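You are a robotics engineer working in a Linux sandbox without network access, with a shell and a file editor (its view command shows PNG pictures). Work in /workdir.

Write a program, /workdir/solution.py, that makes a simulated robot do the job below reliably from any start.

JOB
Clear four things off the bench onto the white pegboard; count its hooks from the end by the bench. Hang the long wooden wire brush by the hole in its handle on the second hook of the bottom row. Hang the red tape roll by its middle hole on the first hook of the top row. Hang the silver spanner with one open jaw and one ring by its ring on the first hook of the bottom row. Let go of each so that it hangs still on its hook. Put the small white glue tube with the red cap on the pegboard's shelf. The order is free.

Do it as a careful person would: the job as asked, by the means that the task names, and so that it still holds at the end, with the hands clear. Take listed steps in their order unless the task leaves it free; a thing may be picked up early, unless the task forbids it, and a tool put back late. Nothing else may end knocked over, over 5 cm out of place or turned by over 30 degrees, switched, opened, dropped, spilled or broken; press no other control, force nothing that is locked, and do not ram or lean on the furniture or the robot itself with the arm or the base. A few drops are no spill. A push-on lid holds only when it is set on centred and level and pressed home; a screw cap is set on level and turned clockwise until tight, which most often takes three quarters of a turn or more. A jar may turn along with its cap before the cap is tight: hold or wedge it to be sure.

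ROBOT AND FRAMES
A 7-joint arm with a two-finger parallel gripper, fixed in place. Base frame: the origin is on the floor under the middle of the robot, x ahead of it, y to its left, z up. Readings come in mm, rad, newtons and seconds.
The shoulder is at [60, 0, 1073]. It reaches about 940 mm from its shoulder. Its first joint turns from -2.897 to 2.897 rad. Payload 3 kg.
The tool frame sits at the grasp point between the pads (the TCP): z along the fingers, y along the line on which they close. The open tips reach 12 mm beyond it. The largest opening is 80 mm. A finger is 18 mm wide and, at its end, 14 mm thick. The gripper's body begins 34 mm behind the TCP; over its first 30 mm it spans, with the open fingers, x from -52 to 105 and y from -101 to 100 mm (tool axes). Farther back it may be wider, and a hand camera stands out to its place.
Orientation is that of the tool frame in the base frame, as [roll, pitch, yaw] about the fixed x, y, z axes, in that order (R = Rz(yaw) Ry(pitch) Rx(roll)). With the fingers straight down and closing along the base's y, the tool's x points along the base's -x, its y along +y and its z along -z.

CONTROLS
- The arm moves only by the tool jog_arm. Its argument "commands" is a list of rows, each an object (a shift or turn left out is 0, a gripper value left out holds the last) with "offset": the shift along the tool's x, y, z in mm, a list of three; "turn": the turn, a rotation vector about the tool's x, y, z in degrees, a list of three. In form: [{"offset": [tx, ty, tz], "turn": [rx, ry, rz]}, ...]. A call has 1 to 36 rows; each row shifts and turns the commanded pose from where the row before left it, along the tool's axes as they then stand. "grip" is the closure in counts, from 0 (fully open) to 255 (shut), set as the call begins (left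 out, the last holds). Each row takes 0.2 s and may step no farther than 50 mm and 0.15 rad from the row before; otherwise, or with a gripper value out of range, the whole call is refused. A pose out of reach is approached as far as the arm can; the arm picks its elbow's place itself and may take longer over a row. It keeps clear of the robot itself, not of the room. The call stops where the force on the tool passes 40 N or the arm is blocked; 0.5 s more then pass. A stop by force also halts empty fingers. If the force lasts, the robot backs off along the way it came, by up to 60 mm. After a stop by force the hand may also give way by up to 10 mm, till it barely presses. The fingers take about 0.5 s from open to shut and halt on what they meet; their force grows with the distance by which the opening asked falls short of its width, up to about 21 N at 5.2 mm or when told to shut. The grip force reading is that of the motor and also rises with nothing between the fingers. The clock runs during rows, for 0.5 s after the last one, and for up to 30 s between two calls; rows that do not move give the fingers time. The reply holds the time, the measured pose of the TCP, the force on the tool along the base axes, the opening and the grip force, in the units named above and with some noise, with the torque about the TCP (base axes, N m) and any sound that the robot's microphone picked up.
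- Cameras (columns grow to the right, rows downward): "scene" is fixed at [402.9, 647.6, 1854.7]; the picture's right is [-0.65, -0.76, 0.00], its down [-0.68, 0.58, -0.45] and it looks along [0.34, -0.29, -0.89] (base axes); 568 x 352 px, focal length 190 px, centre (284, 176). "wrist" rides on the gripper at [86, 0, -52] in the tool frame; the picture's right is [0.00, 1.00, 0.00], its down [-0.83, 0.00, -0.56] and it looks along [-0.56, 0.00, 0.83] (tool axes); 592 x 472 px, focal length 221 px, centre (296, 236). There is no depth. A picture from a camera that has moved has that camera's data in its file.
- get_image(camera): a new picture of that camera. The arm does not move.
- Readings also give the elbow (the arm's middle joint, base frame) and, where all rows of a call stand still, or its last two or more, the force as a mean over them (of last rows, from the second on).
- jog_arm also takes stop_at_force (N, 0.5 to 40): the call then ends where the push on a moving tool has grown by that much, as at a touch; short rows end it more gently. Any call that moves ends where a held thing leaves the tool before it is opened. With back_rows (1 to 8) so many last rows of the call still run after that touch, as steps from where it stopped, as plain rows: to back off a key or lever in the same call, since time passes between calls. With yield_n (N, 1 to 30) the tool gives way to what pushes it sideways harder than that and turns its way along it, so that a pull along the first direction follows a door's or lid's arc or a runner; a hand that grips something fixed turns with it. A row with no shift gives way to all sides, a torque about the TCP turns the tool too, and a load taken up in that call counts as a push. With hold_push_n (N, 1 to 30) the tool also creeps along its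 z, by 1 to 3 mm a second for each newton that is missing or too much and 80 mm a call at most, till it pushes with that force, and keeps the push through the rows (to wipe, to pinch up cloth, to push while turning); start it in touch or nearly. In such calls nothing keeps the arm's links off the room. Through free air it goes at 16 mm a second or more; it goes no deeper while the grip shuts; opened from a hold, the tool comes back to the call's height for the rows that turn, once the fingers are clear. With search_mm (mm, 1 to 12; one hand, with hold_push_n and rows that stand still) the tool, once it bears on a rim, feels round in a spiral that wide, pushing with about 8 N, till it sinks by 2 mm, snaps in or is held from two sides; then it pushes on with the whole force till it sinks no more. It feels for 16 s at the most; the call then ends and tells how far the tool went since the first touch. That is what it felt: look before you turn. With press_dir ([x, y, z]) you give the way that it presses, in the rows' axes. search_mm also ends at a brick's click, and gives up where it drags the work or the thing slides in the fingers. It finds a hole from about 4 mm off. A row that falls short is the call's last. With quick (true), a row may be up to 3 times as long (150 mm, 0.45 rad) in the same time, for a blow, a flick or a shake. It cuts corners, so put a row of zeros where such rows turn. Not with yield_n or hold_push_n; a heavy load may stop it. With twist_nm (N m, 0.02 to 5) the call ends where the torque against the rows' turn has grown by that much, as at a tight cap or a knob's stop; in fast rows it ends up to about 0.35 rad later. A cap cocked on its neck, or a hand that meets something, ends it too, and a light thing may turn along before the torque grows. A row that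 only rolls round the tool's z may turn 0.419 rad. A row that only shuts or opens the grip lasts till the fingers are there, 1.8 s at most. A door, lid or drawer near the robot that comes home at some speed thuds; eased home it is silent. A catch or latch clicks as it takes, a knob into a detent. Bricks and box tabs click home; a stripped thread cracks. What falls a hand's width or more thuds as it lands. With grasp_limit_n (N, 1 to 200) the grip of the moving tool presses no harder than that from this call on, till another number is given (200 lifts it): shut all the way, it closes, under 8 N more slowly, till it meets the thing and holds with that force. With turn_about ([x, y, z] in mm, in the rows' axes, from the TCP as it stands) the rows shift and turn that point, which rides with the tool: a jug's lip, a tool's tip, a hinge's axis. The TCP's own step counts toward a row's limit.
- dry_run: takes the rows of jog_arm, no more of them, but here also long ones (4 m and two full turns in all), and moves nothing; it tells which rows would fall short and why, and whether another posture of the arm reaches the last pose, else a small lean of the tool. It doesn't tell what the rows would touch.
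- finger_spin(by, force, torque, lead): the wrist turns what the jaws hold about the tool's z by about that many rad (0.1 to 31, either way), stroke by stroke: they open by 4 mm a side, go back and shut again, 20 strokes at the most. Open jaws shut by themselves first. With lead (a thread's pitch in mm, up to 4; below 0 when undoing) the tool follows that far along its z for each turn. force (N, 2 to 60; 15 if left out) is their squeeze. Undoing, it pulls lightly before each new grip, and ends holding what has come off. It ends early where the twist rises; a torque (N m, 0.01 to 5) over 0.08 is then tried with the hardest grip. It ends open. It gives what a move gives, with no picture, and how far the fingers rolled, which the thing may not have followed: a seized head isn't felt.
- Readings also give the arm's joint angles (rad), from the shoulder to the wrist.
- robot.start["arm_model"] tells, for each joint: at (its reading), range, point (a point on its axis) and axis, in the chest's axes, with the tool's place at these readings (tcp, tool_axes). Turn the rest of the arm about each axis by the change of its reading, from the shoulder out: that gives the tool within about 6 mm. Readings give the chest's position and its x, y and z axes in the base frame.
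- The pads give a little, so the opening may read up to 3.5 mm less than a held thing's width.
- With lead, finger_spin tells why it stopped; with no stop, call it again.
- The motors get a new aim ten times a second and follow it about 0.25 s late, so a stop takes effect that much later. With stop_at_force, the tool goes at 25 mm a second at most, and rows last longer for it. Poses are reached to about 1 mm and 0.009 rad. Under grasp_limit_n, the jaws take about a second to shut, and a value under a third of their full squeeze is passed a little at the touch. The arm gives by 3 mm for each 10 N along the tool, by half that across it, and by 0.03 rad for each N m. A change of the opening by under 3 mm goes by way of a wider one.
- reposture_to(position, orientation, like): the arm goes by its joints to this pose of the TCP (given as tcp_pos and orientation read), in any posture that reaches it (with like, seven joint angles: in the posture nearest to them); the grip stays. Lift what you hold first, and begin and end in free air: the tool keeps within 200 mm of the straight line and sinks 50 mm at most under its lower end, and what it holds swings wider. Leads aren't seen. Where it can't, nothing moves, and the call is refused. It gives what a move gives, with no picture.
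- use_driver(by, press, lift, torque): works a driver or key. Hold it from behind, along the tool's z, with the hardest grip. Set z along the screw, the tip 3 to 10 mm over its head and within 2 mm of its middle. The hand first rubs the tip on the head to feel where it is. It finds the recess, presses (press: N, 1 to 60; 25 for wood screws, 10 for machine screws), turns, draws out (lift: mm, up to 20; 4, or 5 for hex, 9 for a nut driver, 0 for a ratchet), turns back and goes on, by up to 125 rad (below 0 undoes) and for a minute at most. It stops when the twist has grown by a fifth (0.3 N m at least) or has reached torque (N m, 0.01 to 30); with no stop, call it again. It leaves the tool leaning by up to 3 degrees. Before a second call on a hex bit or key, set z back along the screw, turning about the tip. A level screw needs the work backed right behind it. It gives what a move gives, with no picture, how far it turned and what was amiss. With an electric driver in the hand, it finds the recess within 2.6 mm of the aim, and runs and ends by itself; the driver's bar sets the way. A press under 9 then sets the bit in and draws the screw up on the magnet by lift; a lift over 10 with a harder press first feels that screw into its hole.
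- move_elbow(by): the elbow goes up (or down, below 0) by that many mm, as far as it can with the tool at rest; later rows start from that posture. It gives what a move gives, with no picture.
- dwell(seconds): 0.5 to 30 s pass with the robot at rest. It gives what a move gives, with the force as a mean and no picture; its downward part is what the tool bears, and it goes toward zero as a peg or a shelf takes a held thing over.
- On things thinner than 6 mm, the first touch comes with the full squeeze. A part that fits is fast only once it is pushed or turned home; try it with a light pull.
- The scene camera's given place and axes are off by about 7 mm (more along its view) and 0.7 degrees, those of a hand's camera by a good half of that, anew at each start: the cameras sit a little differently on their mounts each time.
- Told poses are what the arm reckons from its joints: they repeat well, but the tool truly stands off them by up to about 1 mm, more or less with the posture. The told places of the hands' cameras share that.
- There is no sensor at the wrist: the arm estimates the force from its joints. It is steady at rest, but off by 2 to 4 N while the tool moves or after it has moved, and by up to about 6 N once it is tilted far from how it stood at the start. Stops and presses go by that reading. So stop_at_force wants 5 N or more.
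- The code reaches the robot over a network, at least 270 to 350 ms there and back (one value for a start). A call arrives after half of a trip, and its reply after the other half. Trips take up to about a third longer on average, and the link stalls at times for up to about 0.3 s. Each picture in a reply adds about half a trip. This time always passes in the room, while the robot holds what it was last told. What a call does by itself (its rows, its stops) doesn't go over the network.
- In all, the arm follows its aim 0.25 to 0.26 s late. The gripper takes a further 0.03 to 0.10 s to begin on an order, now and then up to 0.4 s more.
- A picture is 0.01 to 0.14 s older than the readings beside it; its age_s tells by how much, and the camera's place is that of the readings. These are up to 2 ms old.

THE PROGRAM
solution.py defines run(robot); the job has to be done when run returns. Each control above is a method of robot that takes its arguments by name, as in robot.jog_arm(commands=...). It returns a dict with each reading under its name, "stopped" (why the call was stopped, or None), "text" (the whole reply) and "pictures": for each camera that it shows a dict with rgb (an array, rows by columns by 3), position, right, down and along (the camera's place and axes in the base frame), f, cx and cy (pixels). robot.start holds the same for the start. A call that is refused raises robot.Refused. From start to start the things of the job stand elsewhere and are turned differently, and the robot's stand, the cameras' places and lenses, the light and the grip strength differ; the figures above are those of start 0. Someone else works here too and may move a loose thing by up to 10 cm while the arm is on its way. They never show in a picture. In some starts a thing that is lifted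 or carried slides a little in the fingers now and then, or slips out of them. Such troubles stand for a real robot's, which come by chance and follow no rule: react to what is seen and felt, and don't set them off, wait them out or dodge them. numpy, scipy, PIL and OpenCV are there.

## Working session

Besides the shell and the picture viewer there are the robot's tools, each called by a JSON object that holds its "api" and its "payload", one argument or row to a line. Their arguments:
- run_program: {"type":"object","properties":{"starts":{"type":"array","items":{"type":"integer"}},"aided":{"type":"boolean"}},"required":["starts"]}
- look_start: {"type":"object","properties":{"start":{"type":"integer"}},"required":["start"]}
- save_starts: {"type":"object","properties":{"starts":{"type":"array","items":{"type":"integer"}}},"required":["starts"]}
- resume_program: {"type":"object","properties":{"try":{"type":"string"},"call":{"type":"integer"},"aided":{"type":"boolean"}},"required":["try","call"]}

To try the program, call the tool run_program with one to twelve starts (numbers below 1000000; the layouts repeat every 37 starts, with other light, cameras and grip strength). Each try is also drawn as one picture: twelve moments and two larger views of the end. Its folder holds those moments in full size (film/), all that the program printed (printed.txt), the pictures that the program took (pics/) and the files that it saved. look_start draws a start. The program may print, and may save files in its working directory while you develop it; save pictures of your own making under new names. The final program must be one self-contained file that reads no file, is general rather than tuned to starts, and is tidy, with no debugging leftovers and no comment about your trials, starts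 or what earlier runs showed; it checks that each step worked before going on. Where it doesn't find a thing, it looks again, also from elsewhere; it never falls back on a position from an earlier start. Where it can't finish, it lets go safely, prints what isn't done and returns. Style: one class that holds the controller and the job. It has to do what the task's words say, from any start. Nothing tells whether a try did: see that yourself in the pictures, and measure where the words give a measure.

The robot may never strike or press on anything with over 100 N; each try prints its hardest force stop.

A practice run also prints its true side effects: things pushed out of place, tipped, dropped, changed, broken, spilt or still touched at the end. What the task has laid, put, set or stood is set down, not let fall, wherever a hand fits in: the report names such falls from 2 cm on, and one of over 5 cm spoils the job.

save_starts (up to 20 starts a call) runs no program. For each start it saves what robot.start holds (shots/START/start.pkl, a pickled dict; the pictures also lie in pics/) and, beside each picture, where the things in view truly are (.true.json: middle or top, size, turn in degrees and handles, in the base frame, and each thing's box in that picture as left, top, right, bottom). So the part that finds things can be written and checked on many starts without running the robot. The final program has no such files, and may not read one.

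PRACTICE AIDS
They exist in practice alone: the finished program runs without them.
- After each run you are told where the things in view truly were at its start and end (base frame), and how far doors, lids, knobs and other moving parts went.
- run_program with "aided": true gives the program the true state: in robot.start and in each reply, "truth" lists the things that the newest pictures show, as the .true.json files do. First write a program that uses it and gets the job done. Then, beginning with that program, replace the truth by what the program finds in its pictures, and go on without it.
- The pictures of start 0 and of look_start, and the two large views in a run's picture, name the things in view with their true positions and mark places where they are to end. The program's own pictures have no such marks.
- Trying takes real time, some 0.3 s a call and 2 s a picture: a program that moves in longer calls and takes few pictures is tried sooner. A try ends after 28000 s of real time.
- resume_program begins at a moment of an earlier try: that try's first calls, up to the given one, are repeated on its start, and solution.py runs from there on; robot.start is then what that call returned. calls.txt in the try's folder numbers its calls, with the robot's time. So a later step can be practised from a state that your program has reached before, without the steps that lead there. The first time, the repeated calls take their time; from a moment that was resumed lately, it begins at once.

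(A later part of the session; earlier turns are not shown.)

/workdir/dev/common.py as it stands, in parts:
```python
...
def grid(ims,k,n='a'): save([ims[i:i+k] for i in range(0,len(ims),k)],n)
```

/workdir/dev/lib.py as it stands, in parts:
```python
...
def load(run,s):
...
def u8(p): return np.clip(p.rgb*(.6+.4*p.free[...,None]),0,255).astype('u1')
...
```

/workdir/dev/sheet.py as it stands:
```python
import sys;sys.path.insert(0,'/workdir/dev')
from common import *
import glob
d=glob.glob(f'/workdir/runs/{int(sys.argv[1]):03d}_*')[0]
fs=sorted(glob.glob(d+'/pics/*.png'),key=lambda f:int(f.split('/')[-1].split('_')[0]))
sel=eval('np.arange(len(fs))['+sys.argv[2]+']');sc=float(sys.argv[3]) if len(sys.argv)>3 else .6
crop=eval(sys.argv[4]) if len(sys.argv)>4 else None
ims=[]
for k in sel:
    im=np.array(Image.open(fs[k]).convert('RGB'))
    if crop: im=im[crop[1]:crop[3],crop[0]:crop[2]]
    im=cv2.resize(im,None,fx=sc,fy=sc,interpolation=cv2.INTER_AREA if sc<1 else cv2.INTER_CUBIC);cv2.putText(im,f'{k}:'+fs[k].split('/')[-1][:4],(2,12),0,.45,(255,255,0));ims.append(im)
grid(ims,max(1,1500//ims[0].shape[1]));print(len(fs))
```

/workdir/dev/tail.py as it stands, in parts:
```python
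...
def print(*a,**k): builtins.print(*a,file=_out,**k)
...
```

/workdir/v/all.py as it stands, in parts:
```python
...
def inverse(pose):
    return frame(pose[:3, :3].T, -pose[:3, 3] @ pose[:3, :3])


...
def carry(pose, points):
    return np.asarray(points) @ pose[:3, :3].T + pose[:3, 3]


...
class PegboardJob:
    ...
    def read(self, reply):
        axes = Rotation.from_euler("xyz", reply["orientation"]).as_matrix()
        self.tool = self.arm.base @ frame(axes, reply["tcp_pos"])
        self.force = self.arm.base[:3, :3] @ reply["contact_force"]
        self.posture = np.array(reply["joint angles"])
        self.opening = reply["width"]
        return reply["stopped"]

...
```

```bash
cd /workdir && cat runs/013_start0/out.txt
```

```text
<0@3> <1@8> <2@11> <3@17> <4@23> <5@30> [31] refused reposture_to it found no way there; nothing moved
<6@36> <7@38> <8@42> [ -64.4  1297.29   50.25] 0.6 1.54
[ -86.8  1297.29   50.5 ] 0.44 1.19
[-330.2  1297.29   75.5 ] 0.88 1.84
[ -76.2  1500.49   86.25] 0.93 1.93
[-254.   1500.49   86.  ] 0.9 1.9
[-268.1  1525.89   35.  ] 0.13 0.27
[-312.2  1525.89  128.5 ] 0.14 -0.02
board [-759.47 -196.02    0.05 1445.04] [-1.37  1.22  6.48  0.    0.   -0.  ] 0.15813977616247143 [ -64.4  1297.29   50.25  -86.8  1297.29   50.5  -330.2  1297.29   75.5   -76.2  1500.49   86.25 -254.   1500.49   86.  ]
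<9@45> <10@47> <11@49> glue tube 0.84/0.94 0.25/0.59 tape roll 0.71/0.86 0.70/0.86 spanner 0.90/0.78 0.78/0.65 wire brush 0.75/0.68 0.63/0.48 <12@52> glue tube 0.82/0.82 0.06/0.41 take Grip(x=9, yaw=0, lean=-15, skew=0) [-1.17 -0.43 -0.   -0.   -0.   -0.01] [ 0.89  0.28  0.4   2.22  0.04  0.43 -0.53]
down [ 0.07  0.   -0.42 -0.   -0.   -0.  ] [-1.4 -0.6  0.3]
shut 18.2
<13@60> hold [12.23 -0.29  5.54 -0.01  0.01 -0.01] 0.8 18.1 [-0.3 -0.2  0.7] [-0.1  -0.14 -0.38  1.97  0.08  1.07 -0.5 ]
<14@62> hold [-6.56 -0.33 -2.98  0.    0.04 -0.01] 0.6 18.1 [-1.8 -0.2 -0.2] [-0.11  0.3  -0.34  1.51  0.23  1.11 -0.51]
<15@64> hold [ 1.54  0.77 -0.99  0.   -0.05 -0.02] 0.88 18.1 [-0.9 -0.3  0.3] [-0.11  0.31 -0.35  1.49  0.2   1.17 -0.5 ]
<16@66> hold [ 6.11 -0.78  3.82  0.01  0.05 -0.02] 0.76 18.1 [-0.4 -0.3  0.3] [-0.12  0.29 -0.33  1.61  0.25  1.02 -0.57]
touch stopped in row 11: the force on the tool changed by as much as was asked; the commanded pose now lies on the row's line, as far along as the tool got [ 1.14 -0.5   5.9  -0.   -0.    0.  ] [-1.9  0.5  1.5]
<17@68> hold [ 7.74 -0.73  2.49 -0.03 -0.03  0.  ] 0.75 18.1 [-1.9  0.5  1.5] [-0.12  0.3  -0.33  1.62  0.25  1.01 -0.58]
<18@71> <19@75> <20@77> <21@79> tape roll 0.70/0.83 0.69/0.83 spanner 0.89/0.79 0.78/0.66 wire brush 0.75/0.67 0.63/0.46 <22@83> tape roll 0.77/0.75 0.77/0.75 take Grip(x=0, yaw=30, lean=0, skew=0) [-0.49 -1.3  -0.    0.    0.    0.  ] [ 0.7   0.54  0.3   1.72 -0.19  0.91 -2.57]
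down [ 0.91  0.61  0.8   0.    0.   -0.01] [-0.9 -0.2  1.3]
shut 54.0
<23@91> hold [-2.26 -2.8  -4.05 -0.    0.01 -0.  ] 0.73 53.3 [-2.1 -1.3  0.2] [-0.1  -0.5   0.15  2.05 -1.04  0.04 -2.02]
<24@93> hold [-0.03  0.   -0.03  0.   -0.    0.  ] 0.76 53.3 [-2.4 -1.3  0.9] [-0.25 -0.32  0.27  1.86 -1.16  0.01 -1.9 ]
<25@95> hold [-0.08 -0.11 -0.07 -0.    0.   -0.  ] 0.74 53.3 [-2.4 -1.5  1.1] [-0.22 -0.32  0.25  1.87 -1.12  0.02 -1.94]
<26@97> hold [ 0.05  0.    0.04 -0.   -0.   -0.  ] 0.74 53.3 [-1.9 -1.2  1.2] [-0.26 -0.23  0.29  1.78 -1.18  0.03 -1.9 ]
<27@99> hold [ 0.42  0.31  0.82 -0.    0.01  0.  ] 0.77 53.3 [-2.4 -0.8  0.2] [-0.31 -0.17  0.34  1.71 -1.3   0.03 -1.78]
<28@101> hold [-0.39 -0.2  -0.77  0.   -0.01  0.  ] 0.78 53.3 [-2.9 -1.6  1.1] [-0.33 -0.14  0.36  1.69 -1.42  0.03 -1.68]
touch stopped in row 9: the force on the tool changed by as much as was asked; the commanded pose now lies on the row's line, as far along as the tool got [-3.91  2.14 -1.1   0.   -0.    0.  ] [-2.6 -1.3  2.4]
<29@103> hold [-3.45 -2.    0.08 -0.03  0.04 -0.  ] 0.81 53.3 [-2.6 -1.3  2.4] [-0.34 -0.14  0.36  1.69 -1.45  0.03 -1.63]
<30@106> <31@110> <32@112> <33@114> spanner 0.89/0.80 0.78/0.64 wire brush 0.75/0.67 0.63/0.47 <34@119> spanner 0.94/0.81 0.80/0.49 take Grip(x=-5, yaw=0, lean=0, skew=0) [-0.4  -0.65 -0.   -0.    0.    0.  ] [ 1.11  1.11 -0.85  0.98  0.77  1.33  1.68]
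down [-0.08 -0.75 -0.3   0.   -0.   -0.01] [ 0.1 -2.3  2.6]
shut 12.9
[124] !! heard: thud
[125] !! STOP reposture_to the held thing left the tool; the commanded pose is now the measured one
the held thing left the tool; the commanded pose is now the measured one
<35@129> <36@131> <37@133> spanner 0.90/0.85 0.79/0.58 wire brush 0.75/0.67 0.63/0.45 <38@137> spanner 0.90/0.81 0.77/0.49 take Grip(x=-5, yaw=0, lean=0, skew=0) [-0.28 -0.6  -0.   -0.    0.    0.  ] [ 0.65  0.73 -0.13  1.39  0.1   1.03  0.88]
down [-0.67  0.14 -0.3   0.    0.    0.  ] [-0.1 -0.5  0.8]
shut 13.2
[142] !! STOP reposture_to the held thing left the tool; the commanded pose is now the measured one
the held thing left the tool; the commanded pose is now the measured one
<39@146> <40@148> <41@150> spanner 0.93/0.83 0.80/0.57 wire brush 0.75/0.67 0.63/0.45 <42@154> spanner 0.93/0.80 0.77/0.51 take Grip(x=-5, yaw=0, lean=0, skew=0) [ 0.02 -0.45 -0.   -0.    0.    0.  ] [ 0.7   0.74 -0.2   1.37  0.16  1.05  0.84]
down [ 0.47  0.32 -0.7  -0.    0.01  0.  ] [-1.9  0.1  1.4]
shut 12.9
[163] !! STOP reposture_to the held thing left the tool; the commanded pose is now the measured one
[163] !! heard: thud, thud
the held thing left the tool; the commanded pose is now the measured one
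<43@167> <44@169> <45@171> spanner 0.81/0.68 0.70/0.63 wire brush 0.76/0.58 0.65/0.50 <46@175> spanner 0.69/0.78 0.65/0.55 take Grip(x=-5, yaw=0, lean=0, skew=0) [ 0.08  1.79 -0.   -0.    0.   -0.02] [-0.3   0.45  1.02  2.15 -0.53  0.82 -1.62]
down [ 0.72  0.1  -0.1  -0.   -0.    0.  ] [-0.6 -0.2  2. ]
shut 13.0
<47@182> hold [-1.07 -1.1   8.94 -0.    0.11 -0.  ] 0.75 12.7 [-0.8 -0.7 -0.5] [-1.63  0.89  2.33  2.21 -1.24  1.15 -2.12]
<48@184> hold [-0.18  0.07  3.49 -0.01  0.05 -0.  ] 0.85 12.7 [-3.5 -0.4 -0.1] [-1.51  0.79  2.12  2.1  -1.4   0.96 -2.09]
<49@186> hold [ 0.01 -0.02 -0.38 -0.01 -0.01 -0.  ] 0.86 12.7 [-2.1 -0.4  0.7] [-1.52  0.79  2.11  2.12 -1.45  0.92 -2.05]
<50@188> hold [ 0.01 -0.01 -0.08 -0.01 -0.   -0.  ] 0.85 12.7 [-2.9 -2.6  1.5] [-1.51  0.79  2.07  2.12 -1.46  0.89 -2.05]
<51@190> hold [-0.    0.01  0.02 -0.    0.   -0.  ] 0.86 12.7 [-2.3 -2.3  0.4] [-1.5   0.78  2.05  2.12 -1.48  0.88 -2.04]
<52@192> hold [ 0.01 -0.02 -0.07 -0.01 -0.   -0.  ] 0.85 12.7 [-2.1 -1.5  0.3] [-1.5   0.79  2.03  2.13 -1.49  0.85 -2.03]
<53@194> hold [-0.    0.01 -0.06 -0.   -0.   -0.  ] 0.83 12.7 [-1.7 -2.2  0.4] [-1.49  0.79  2.01  2.13 -1.51  0.83 -2.02]
<54@196> hold [-0.   -0.02  0.09 -0.    0.    0.  ] 0.83 12.7 [-1.2 -1.8  1.3] [-1.48  0.78  2.    2.13 -1.5   0.84 -2.02]
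<55@198> hold [-0.01  0.01 -0.01 -0.    0.   -0.  ] 0.8 12.7 [-2.4 -1.2  2.2] [-1.48  0.79  2.    2.13 -1.5   0.83 -2.03]
<56@200> hold [ 0.03  0.07 -0.84  0.01 -0.01 -0.  ] 0.81 12.7 [-2.7 -2.2  0.2] [-1.49  0.75  1.94  2.15 -1.76  0.7  -1.83]
<57@202> hold [-0.01  0.02 -0.53  0.   -0.01  0.  ] 0.73 12.7 [-2.9 -1.9  0.8] [-1.46  0.73  1.88  2.15 -2.06  0.66 -1.59]
<58@204> hold [ 0.04 -0.03  0.03 -0.    0.01  0.  ] 0.69 12.7 [-2.7 -2.4  0.3] [-1.4   0.75  1.83  2.15 -2.36  0.71 -1.37]
<59@206> hold [-0.17 -0.15  1.17  0.    0.01  0.  ] 0.69 12.7 [-3.1 -1.6 -0.3] [-1.31  0.81  1.74  2.15 -2.74  0.83 -1.14]
<60@208> hold [ 0.29 -0.02 -0.83 -0.    0.    0.  ] 0.66 12.7 [-2.9 -2.7  0.2] [-1.27  0.81  1.7   2.12 -2.79  0.83 -1.12]
touch stopped in row 9: the force on the tool changed by as much as was asked; the commanded pose now lies on the row's line, as far along as the tool got [-3.41  3.21 -0.36 -0.    0.    0.01] [-2.5 -2.3  0.4]
<61@210> hold [-0.12  0.09 -0.25  0.   -0.01 -0.  ] 0.72 12.7 [-2.5 -2.3  0.4] [-1.26  0.81  1.7   2.12 -2.8   0.84 -1.11]
<62@213> <63@218> <64@220> <65@222> wire brush 0.75/0.66 0.63/0.47 <66@225> wire brush 0.42/0.81 0.39/0.35 the wire brush is not where it was
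<67@229> <68@231> <69@233> wire brush 0.75/0.69 0.63/0.49 <70@236> wire brush 0.42/0.44 0.39/0.31 the wire brush is not where it was
<71@240> <72@242> <73@244> wire brush 0.75/0.69 0.63/0.48 <74@247> wire brush 0.42/0.42 0.39/0.37 the wire brush is not where it was
<75@251> <76@253> <77@255> wire brush 0.75/0.66 0.63/0.44 <78@258> wire brush 0.41/0.43 0.38/0.38 the wire brush is not where it was
```

```bash
cd /workdir && python - <<'E'
exec(open('/workdir/dev/lib.py').read())
LL=pickle.load(open('runs/005_start0/log.pkl','rb'))
for o in LL[:36:4]:
    p=o['pictures']['wrist'];print(p['position']-o['p']-o['R']@[86,0,-52], (p['position']-o['p'])@o['R'])
L=load(13,0)
grid([cv2.resize(u8(L['pic'](k)),None,fx=.8,fy=.8) for k in (13,16,47,58,62,66)],3)
E
```

```text
[-0.37  1.35 -0.07] [ 86.27   1.35 -52.27]
[0.12 1.23 0.51] [ 86.52  -1.23 -51.91]
[0.18 1.32 0.78] [ 86.79  -1.31 -51.86]
[-0.18  1.37  0.42] [ 86.4   -1.38 -52.19]
[0.11 1.27 0.61] [ 86.63  -1.18 -51.54]
[-0.33  1.13 -0.32] [ 86.45   1.13 -52.09]
[-0.14  0.7   0.17] [ 85.3    0.13 -52.17]
[-0.15  1.22  0.4 ] [ 84.99   0.69 -52.4 ]
[0.46 1.36 0.  ] [ 86.69  -1.26 -52.  ]
```

View /workdir/v/a.png

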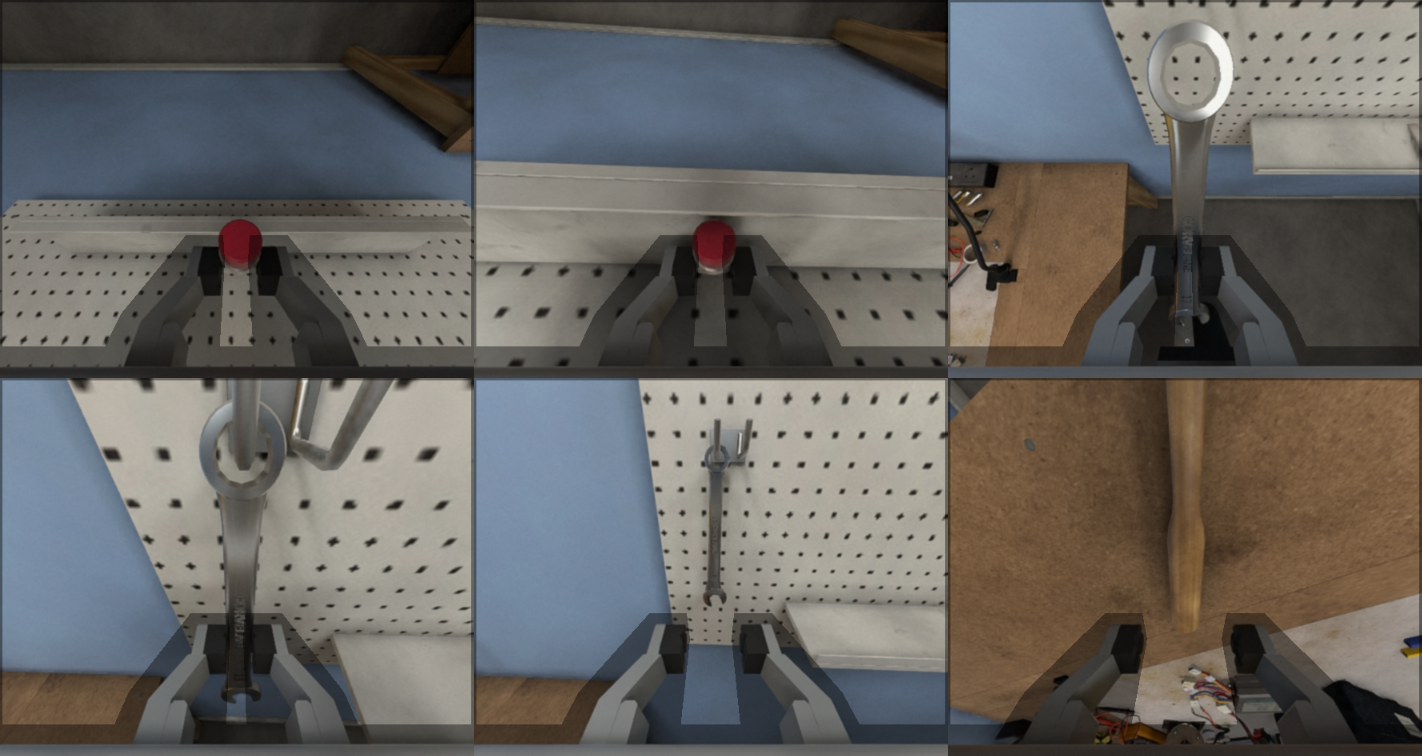

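```bash
cd /workdir && sed -n '120,126p;138,143p;155,163p' runs/013_start0/calls.txt | cut -c1-170; python - <<'E'
exec(open('/workdir/dev/lib.py').read())
L=load(13,0)
for k in (13,16,17,23,28,29,34,35,38,42,43,47,48,55,60,61,62):
    o=L['log'][k]
    for t in o['truth']:
        if (o['thing'] or 'spanner') in t['name']: print(k,carry(inverse(o['tool']),t['centre']),{a:b for a,b in t.items() if a in('centre','yaw','tilt')})
print(t)
E
cat > solution.py <<'E'
import numpy as np
def run(robot):
    def say(o):
        t=[t for t in robot.get_image(camera='wrist')['truth'] if t['name']=='spanner']
        print(o['time_s'],o['tcp_pos'],o['width'],o['grasp_force'],[(x['centre'],x.get('tilt')) for x in t],o['stopped'])
    say(robot.dwell(seconds=.5))
    for i in range(4): say(robot.jog_arm(commands=[{'offset':[0,0,-3]}]*3))
    for i in range(3): say(robot.jog_arm(commands=[{'offset':[0,0,-8]}]*3))
    for i in range(3): say(robot.dwell(seconds=5))
E
```

```text
120 232.3 s jog_arm
121 234.1 s jog_arm
122 236.4 s jog_arm
123 238.8 s reposture_to
124 239.8 s reposture_to
125 241.6 s jog_arm
126 243.8 s reposture_to
138 271.9 s jog_arm
139 273.6 s jog_arm
140 276.0 s jog_arm
141 277.1 s reposture_to
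142 278.9 s jog_arm
143 281.3 s reposture_to
155 307.8 s jog_arm
156 309.6 s jog_arm
157 311.9 s jog_arm
158 315.2 s reposture_to
159 318.3 s reposture_to
160 319.9 s reposture_to
161 321.7 s reposture_to
162 323.9 s reposture_to
163 325.7 s jog_arm
13 [-5.65  0.5  11.62] {'centre': [575.0, -254.0, 1184.0], 'yaw': 180.0, 'tilt': 7}
16 [-6.49 -0.32 12.55] {'centre': [713.0, -254.0, 1120.0], 'yaw': -177.0, 'tilt': 6}
17 [-5.81  0.19 12.48] {'centre': [713.0, -254.0, 1114.0], 'yaw': -177.0, 'tilt': 9}
23 [-1.83  2.39  7.46] {'centre': [579.0, 119.0, 1513.0], 'yaw': -91.0, 'tilt': 89}
28 [-2.74  2.21  6.82] {'centre': [696.0, 118.0, 1496.0], 'yaw': -90.0, 'tilt': 90}
29 [-5.66  2.53  7.15] {'centre': [696.0, 118.0, 1489.0], 'yaw': -93.0, 'tilt': 87}
34 [ 2.5   1.34 98.14] {'centre': [662.0, 496.0, 824.0], 'yaw': -72.0, 'tilt': 1}
35 [  63.09 -107.5   285.5 ] {'centre': [678.0, 384.0, 824.0], 'yaw': -21.0, 'tilt': 1}
38 [ 2.52 -1.29 98.  ] {'centre': [678.0, 384.0, 824.0], 'yaw': -21.0, 'tilt': 1}
42 [ 5.41  0.12 98.04] {'centre': [679.0, 388.0, 824.0], 'yaw': -20.0, 'tilt': 1}
43 [ 91.24  73.41 285.95] {'centre': [496.0, 355.0, 824.0], 'yaw': 153.0, 'tilt': 1}
47 [3.25 3.39 8.81] {'centre': [568.0, 130.0, 1285.0], 'yaw': -179.0, 'tilt': 45}
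48 [3.44 3.57 7.97] {'centre': [645.0, 128.0, 1281.0], 'yaw': -179.0, 'tilt': 52}
55 [3.7  2.74 8.52] {'centre': [665.0, 129.0, 1242.0], 'yaw': -179.0, 'tilt': 54}
60 [3.92 3.15 7.98] {'centre': [732.0, 129.0, 1224.0], 'yaw': -13.0, 'tilt': 95}
61 [3.29 3.25 7.65] {'centre': [732.0, 128.0, 1220.0], 'yaw': -11.0, 'tilt': 95}
62 [ -2.1    5.72 124.  ] {'centre': [723.0, 129.0, 1220.0], 'yaw': -167.0, 'tilt': 88}
{'name': 'pegboard shelf', 'top': [710.0, -250.0, 1108.0], 'size': [532.0, 90.0], 'yaw': -90.0}
```

{"api": "resume_program", "payload": {
  "try": "013_start0",
  "call": 123,
  "aided": true
}}

```text
start 0: the program ran to its end; ended at 275 s after 22 calls; force stops 0; side effects: none; picture: runs/014_start0/film.png
truly, at the start (base frame, mm): wire brush middle [77.0, 452.0, 840.0], turned 63.0 degrees; bottom second pegboard hook top [709.0, -136.0, 1303.0], turned -90.0 degrees; insulating tape roll middle [438.0, 548.0, 829.0], turned -101.0 degrees; top left pegboard hook top [703.0, 118.0, 1507.0], turned -90.0 degrees; spanner middle [662.0, 496.0, 824.0], turned -72.0 degrees; bottom left pegboard hook top [726.0, 118.0, 1302.0], turned -90.0 degrees; glue tube middle [220.0, 580.0, 826.0], turned -80.0 degrees; pegboard shelf top [710.0, -250.0, 1108.0], turned -90.0 degrees
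truly, at the end (base frame, mm): wire brush middle [77.0, 452.0, 840.0], turned 63.0 degrees; bottom second pegboard hook top [709.0, -136.0, 1303.0], turned -90.0 degrees; insulating tape roll middle [697.0, 118.0, 1489.0], turned -93.0 degrees; top left pegboard hook top [703.0, 118.0, 1507.0], turned -90.0 degrees; spanner middle [663.0, 496.0, 824.0], turned -71.0 degrees; bottom left pegboard hook top [726.0, 118.0, 1302.0], turned -90.0 degrees; glue tube middle [713.0, -254.0, 1114.0], turned -178.0 degrees; pegboard shelf top [710.0, -250.0, 1108.0], turned -90.0 degrees; magnifier lens middle [700.0, 699.0, 1149.0], turned to 0.0 degrees (shut 0.0, open 55.0); steel bracket middle [613.0, 783.0, 827.0], turned -112.0 degrees; deep socket middle [654.0, 792.0, 827.0], turned -43.0 degrees; double-sided tape roll middle [494.0, 753.0, 828.0], turned 0.0 degrees; socket extension bar middle [652.0, 834.0, 827.0], turned -44.0 degrees; extension socket block middle [728.0, 862.0, 838.0], turned 0.0 degrees; red test probe middle [500.0, 830.0, 826.0], turned 3.0 degrees; black test probe middle [419.0, 798.0, 826.0], turned -126.0 degrees
truly, parts that move: magnifier lens turns from 0 (shut) to 55 (open) degrees: 0 at the start, 0 to 0 on the way, 0 at the end
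242.8 [663.6, 492.0, 922.3] 0.0 14.5 [([663.0, 496.0, 824.0], 1)] None
244.7 [663.4, 491.8, 931.5] 0.0 14.8 [([663.0, 496.0, 824.0], 1)] None
246.5 [663.6, 491.1, 940.3] 0.0 14.6 [([663.0, 496.0, 824.0], 1)] None
248.3 [663.4, 491.6, 949.6] 0.0 13.9 [([663.0, 496.0, 824.0], 1)] None
250.1 [664.0, 491.2, 958.4] 0.0 14.3 [([663.0, 496.0, 824.0], 1)] None
251.9 [663.4, 490.9, 982.7] 0.0 14.4 [([663.0, 496.0, 824.0], 1)] None
253.8 [663.4, 491.5, 1006.8] 0.0 14.7 [([663.0, 496.0, 824.0], 1)] None
255.6 [664.0, 490.8, 1029.8] 0.0 14.2 [([663.0, 496.0, 824.0], 1)] None
261.8 [663.9, 490.9, 1029.9] 0.0 14.7 [([663.0, 496.0, 824.0], 1)] None
268.0 [663.9, 490.9, 1029.9] 0.0 14.7 [([663.0, 496.0, 824.0], 1)] None
274.2 [663.9, 490.9, 1029.9] 0.0 14.6 [([663.0, 496.0, 824.0], 1)] None
```

```bash
cd /workdir
sed -i "s/    say(robot.dwell(seconds=.5))/    print(robot.start['width'],robot.start['tcp_pos']);say(robot.dwell(seconds=.5))/" solution.py
```

```text
(no output)
```

{"api": "resume_program", "payload": {
  "try": "013_start0",
  "call": 121,
  "aided": true
}}

```text
start 0: the program ran to its end; ended at 271 s after 22 calls; force stops 0; side effects: none; picture: runs/015_start0/film.png
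truly, at the start (base frame, mm): wire brush middle [77.0, 452.0, 840.0], turned 63.0 degrees; bottom second pegboard hook top [709.0, -136.0, 1303.0], turned -90.0 degrees; insulating tape roll middle [438.0, 548.0, 829.0], turned -101.0 degrees; top left pegboard hook top [703.0, 118.0, 1507.0], turned -90.0 degrees; spanner middle [662.0, 496.0, 824.0], turned -72.0 degrees; bottom left pegboard hook top [726.0, 118.0, 1302.0], turned -90.0 degrees; glue tube middle [220.0, 580.0, 826.0], turned -80.0 degrees; pegboard shelf top [710.0, -250.0, 1108.0], turned -90.0 degrees
truly, at the end (base frame, mm): wire brush middle [77.0, 452.0, 840.0], turned 63.0 degrees; bottom second pegboard hook top [709.0, -136.0, 1303.0], turned -90.0 degrees; insulating tape roll middle [697.0, 118.0, 1489.0], turned -93.0 degrees; top left pegboard hook top [703.0, 118.0, 1507.0], turned -90.0 degrees; spanner middle [663.0, 496.0, 824.0], turned -71.0 degrees; bottom left pegboard hook top [726.0, 118.0, 1302.0], turned -90.0 degrees; glue tube middle [713.0, -254.0, 1114.0], turned -178.0 degrees; pegboard shelf top [710.0, -250.0, 1108.0], turned -90.0 degrees; steel bracket middle [613.0, 783.0, 827.0], turned -112.0 degrees; deep socket middle [654.0, 792.0, 827.0], turned -43.0 degrees; magnifier lens middle [700.0, 699.0, 1149.0], turned to 0.0 degrees (shut 0.0, open 55.0); double-sided tape roll middle [494.0, 753.0, 828.0], turned 0.0 degrees; socket extension bar middle [652.0, 834.0, 827.0], turned -44.0 degrees; extension socket block middle [728.0, 862.0, 838.0], turned 0.0 degrees; red test probe middle [500.0, 830.0, 826.0], turned 3.0 degrees; black test probe middle [419.0, 798.0, 826.0], turned -126.0 degrees
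truly, parts that move: magnifier lens turns from 0 (shut) to 55 (open) degrees: 0 at the start, 0 to 0 on the way, 0 at the end
12.9 [663.5, 492.8, 832.7]
239.3 [663.5, 492.8, 832.7] 12.9 20.9 [([663.0, 496.0, 824.0], 1)] None
241.2 [663.4, 492.2, 841.4] 12.9 21.1 [([663.0, 496.0, 832.0], 1)] None
243.0 [663.3, 491.9, 850.9] 12.7 20.8 [([663.0, 496.0, 842.0], 1)] None
244.8 [663.1, 492.4, 859.9] 12.7 20.2 [([663.0, 496.0, 851.0], 1)] None
246.6 [663.0, 492.4, 868.6] 12.7 20.9 [([663.0, 496.0, 860.0], 1)] None
248.4 [663.0, 492.4, 892.3] 0.0 14.7 [([663.0, 496.0, 824.0], 1)] None
249.8 [662.9, 492.1, 891.9] 0.0 14.5 [([663.0, 496.0, 824.0], 1)] stopped in row 1: the held thing left the tool; the commanded pose is now the measured one
251.6 [663.0, 492.4, 916.5] 0.0 14.9 [([663.0, 496.0, 824.0], 1)] None
257.9 [663.0, 492.4, 916.2] 0.0 14.9 [([663.0, 496.0, 824.0], 1)] None
264.1 [663.0, 492.4, 916.2] 0.0 14.7 [([663.0, 496.0, 824.0], 1)] None
270.3 [663.0, 492.4, 916.2] 0.0 15.0 [([663.0, 496.0, 824.0], 1)] None
```

```bash
cd /workdir && cat > solution.py <<'E'
import numpy as np
def run(robot):
    def say(o):
        t=[t for t in robot.get_image(camera='wrist')['truth'] if t['name']=='spanner']
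        print(o['time_s'],o['tcp_pos'],o['width'],[(x['centre'],x.get('tilt')) for x in t]);return o['width']>1
    say(robot.jog_arm(commands=[{'offset':[0,0,-3]}]*6))
    for i in range(3):
        if not say(robot.dwell(seconds=15)): return
    for ax in ([0,0,-10],[20,0,0],[0,20,0]):
        if not say(robot.jog_arm(commands=[{'offset':ax},{'offset':[-a for a in ax]}]*6)): return
    for i in range(12):
        if not say(robot.jog_arm(commands=[{'offset':[0,0,-3]}]*4)): return
E
```

```text
(no output)
```

{"api": "resume_program", "payload": {
  "try": "013_start0",
  "call": 121,
  "aided": true
}}

```text
start 0: the program ran to its end; ended at 299 s after 14 calls; force stops 0; side effects: none; picture: runs/016_start0/film.png
truly, at the start (base frame, mm): wire brush middle [77.0, 452.0, 840.0], turned 63.0 degrees; bottom second pegboard hook top [709.0, -136.0, 1303.0], turned -90.0 degrees; insulating tape roll middle [438.0, 548.0, 829.0], turned -101.0 degrees; top left pegboard hook top [703.0, 118.0, 1507.0], turned -90.0 degrees; spanner middle [662.0, 496.0, 824.0], turned -72.0 degrees; bottom left pegboard hook top [726.0, 118.0, 1302.0], turned -90.0 degrees; glue tube middle [220.0, 580.0, 826.0], turned -80.0 degrees; pegboard shelf top [710.0, -250.0, 1108.0], turned -90.0 degrees
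truly, at the end (base frame, mm): wire brush middle [77.0, 452.0, 840.0], turned 63.0 degrees; bottom second pegboard hook top [709.0, -136.0, 1303.0], turned -90.0 degrees; insulating tape roll middle [697.0, 118.0, 1489.0], turned -93.0 degrees; top left pegboard hook top [703.0, 118.0, 1507.0], turned -90.0 degrees; spanner middle [679.0, 493.0, 824.0], turned -71.0 degrees; bottom left pegboard hook top [726.0, 118.0, 1302.0], turned -90.0 degrees; glue tube middle [713.0, -254.0, 1114.0], turned -178.0 degrees; pegboard shelf top [710.0, -250.0, 1108.0], turned -90.0 degrees; steel bracket middle [613.0, 783.0, 827.0], turned -112.0 degrees; deep socket middle [654.0, 792.0, 827.0], turned -43.0 degrees; double-sided tape roll middle [494.0, 753.0, 828.0], turned 0.0 degrees; socket extension bar middle [652.0, 834.0, 827.0], turned -44.0 degrees; magnifier lens middle [700.0, 699.0, 1149.0], turned to 0.0 degrees (shut 0.0, open 55.0); extension socket block middle [728.0, 862.0, 838.0], turned 0.0 degrees; red test probe middle [500.0, 830.0, 826.0], turned 3.0 degrees; black test probe middle [419.0, 798.0, 826.0], turned -126.0 degrees
truly, parts that move: magnifier lens turns from 0 (shut) to 55 (open) degrees: 0 at the start, 0 to 0 on the way, 0 at the end
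240.0 [662.9, 492.1, 850.6] 12.9 [([663.0, 496.0, 841.0], 1)]
256.3 [662.9, 492.1, 850.3] 12.7 [([662.0, 496.0, 841.0], 1)]
272.5 [662.9, 492.1, 850.3] 12.7 [([662.0, 496.0, 841.0], 1)]
288.7 [662.9, 492.1, 850.3] 12.7 [([662.0, 496.0, 841.0], 1)]
292.3 [663.3, 492.6, 851.0] 12.7 [([663.0, 496.0, 842.0], 1)]
296.1 [662.8, 492.7, 850.6] 12.7 [([663.0, 495.0, 840.0], 1)]
298.0 [667.9, 494.2, 850.7] 0.0 [([679.0, 493.0, 824.0], 1)]
```

```bash
cd /workdir && ls runs/016_start0/pics/*.png | wc -l; python dev/sheet.py 16 '[0,1,-3,-2]' 3 '(180,280,410,420)'
```

```text
7
7
```

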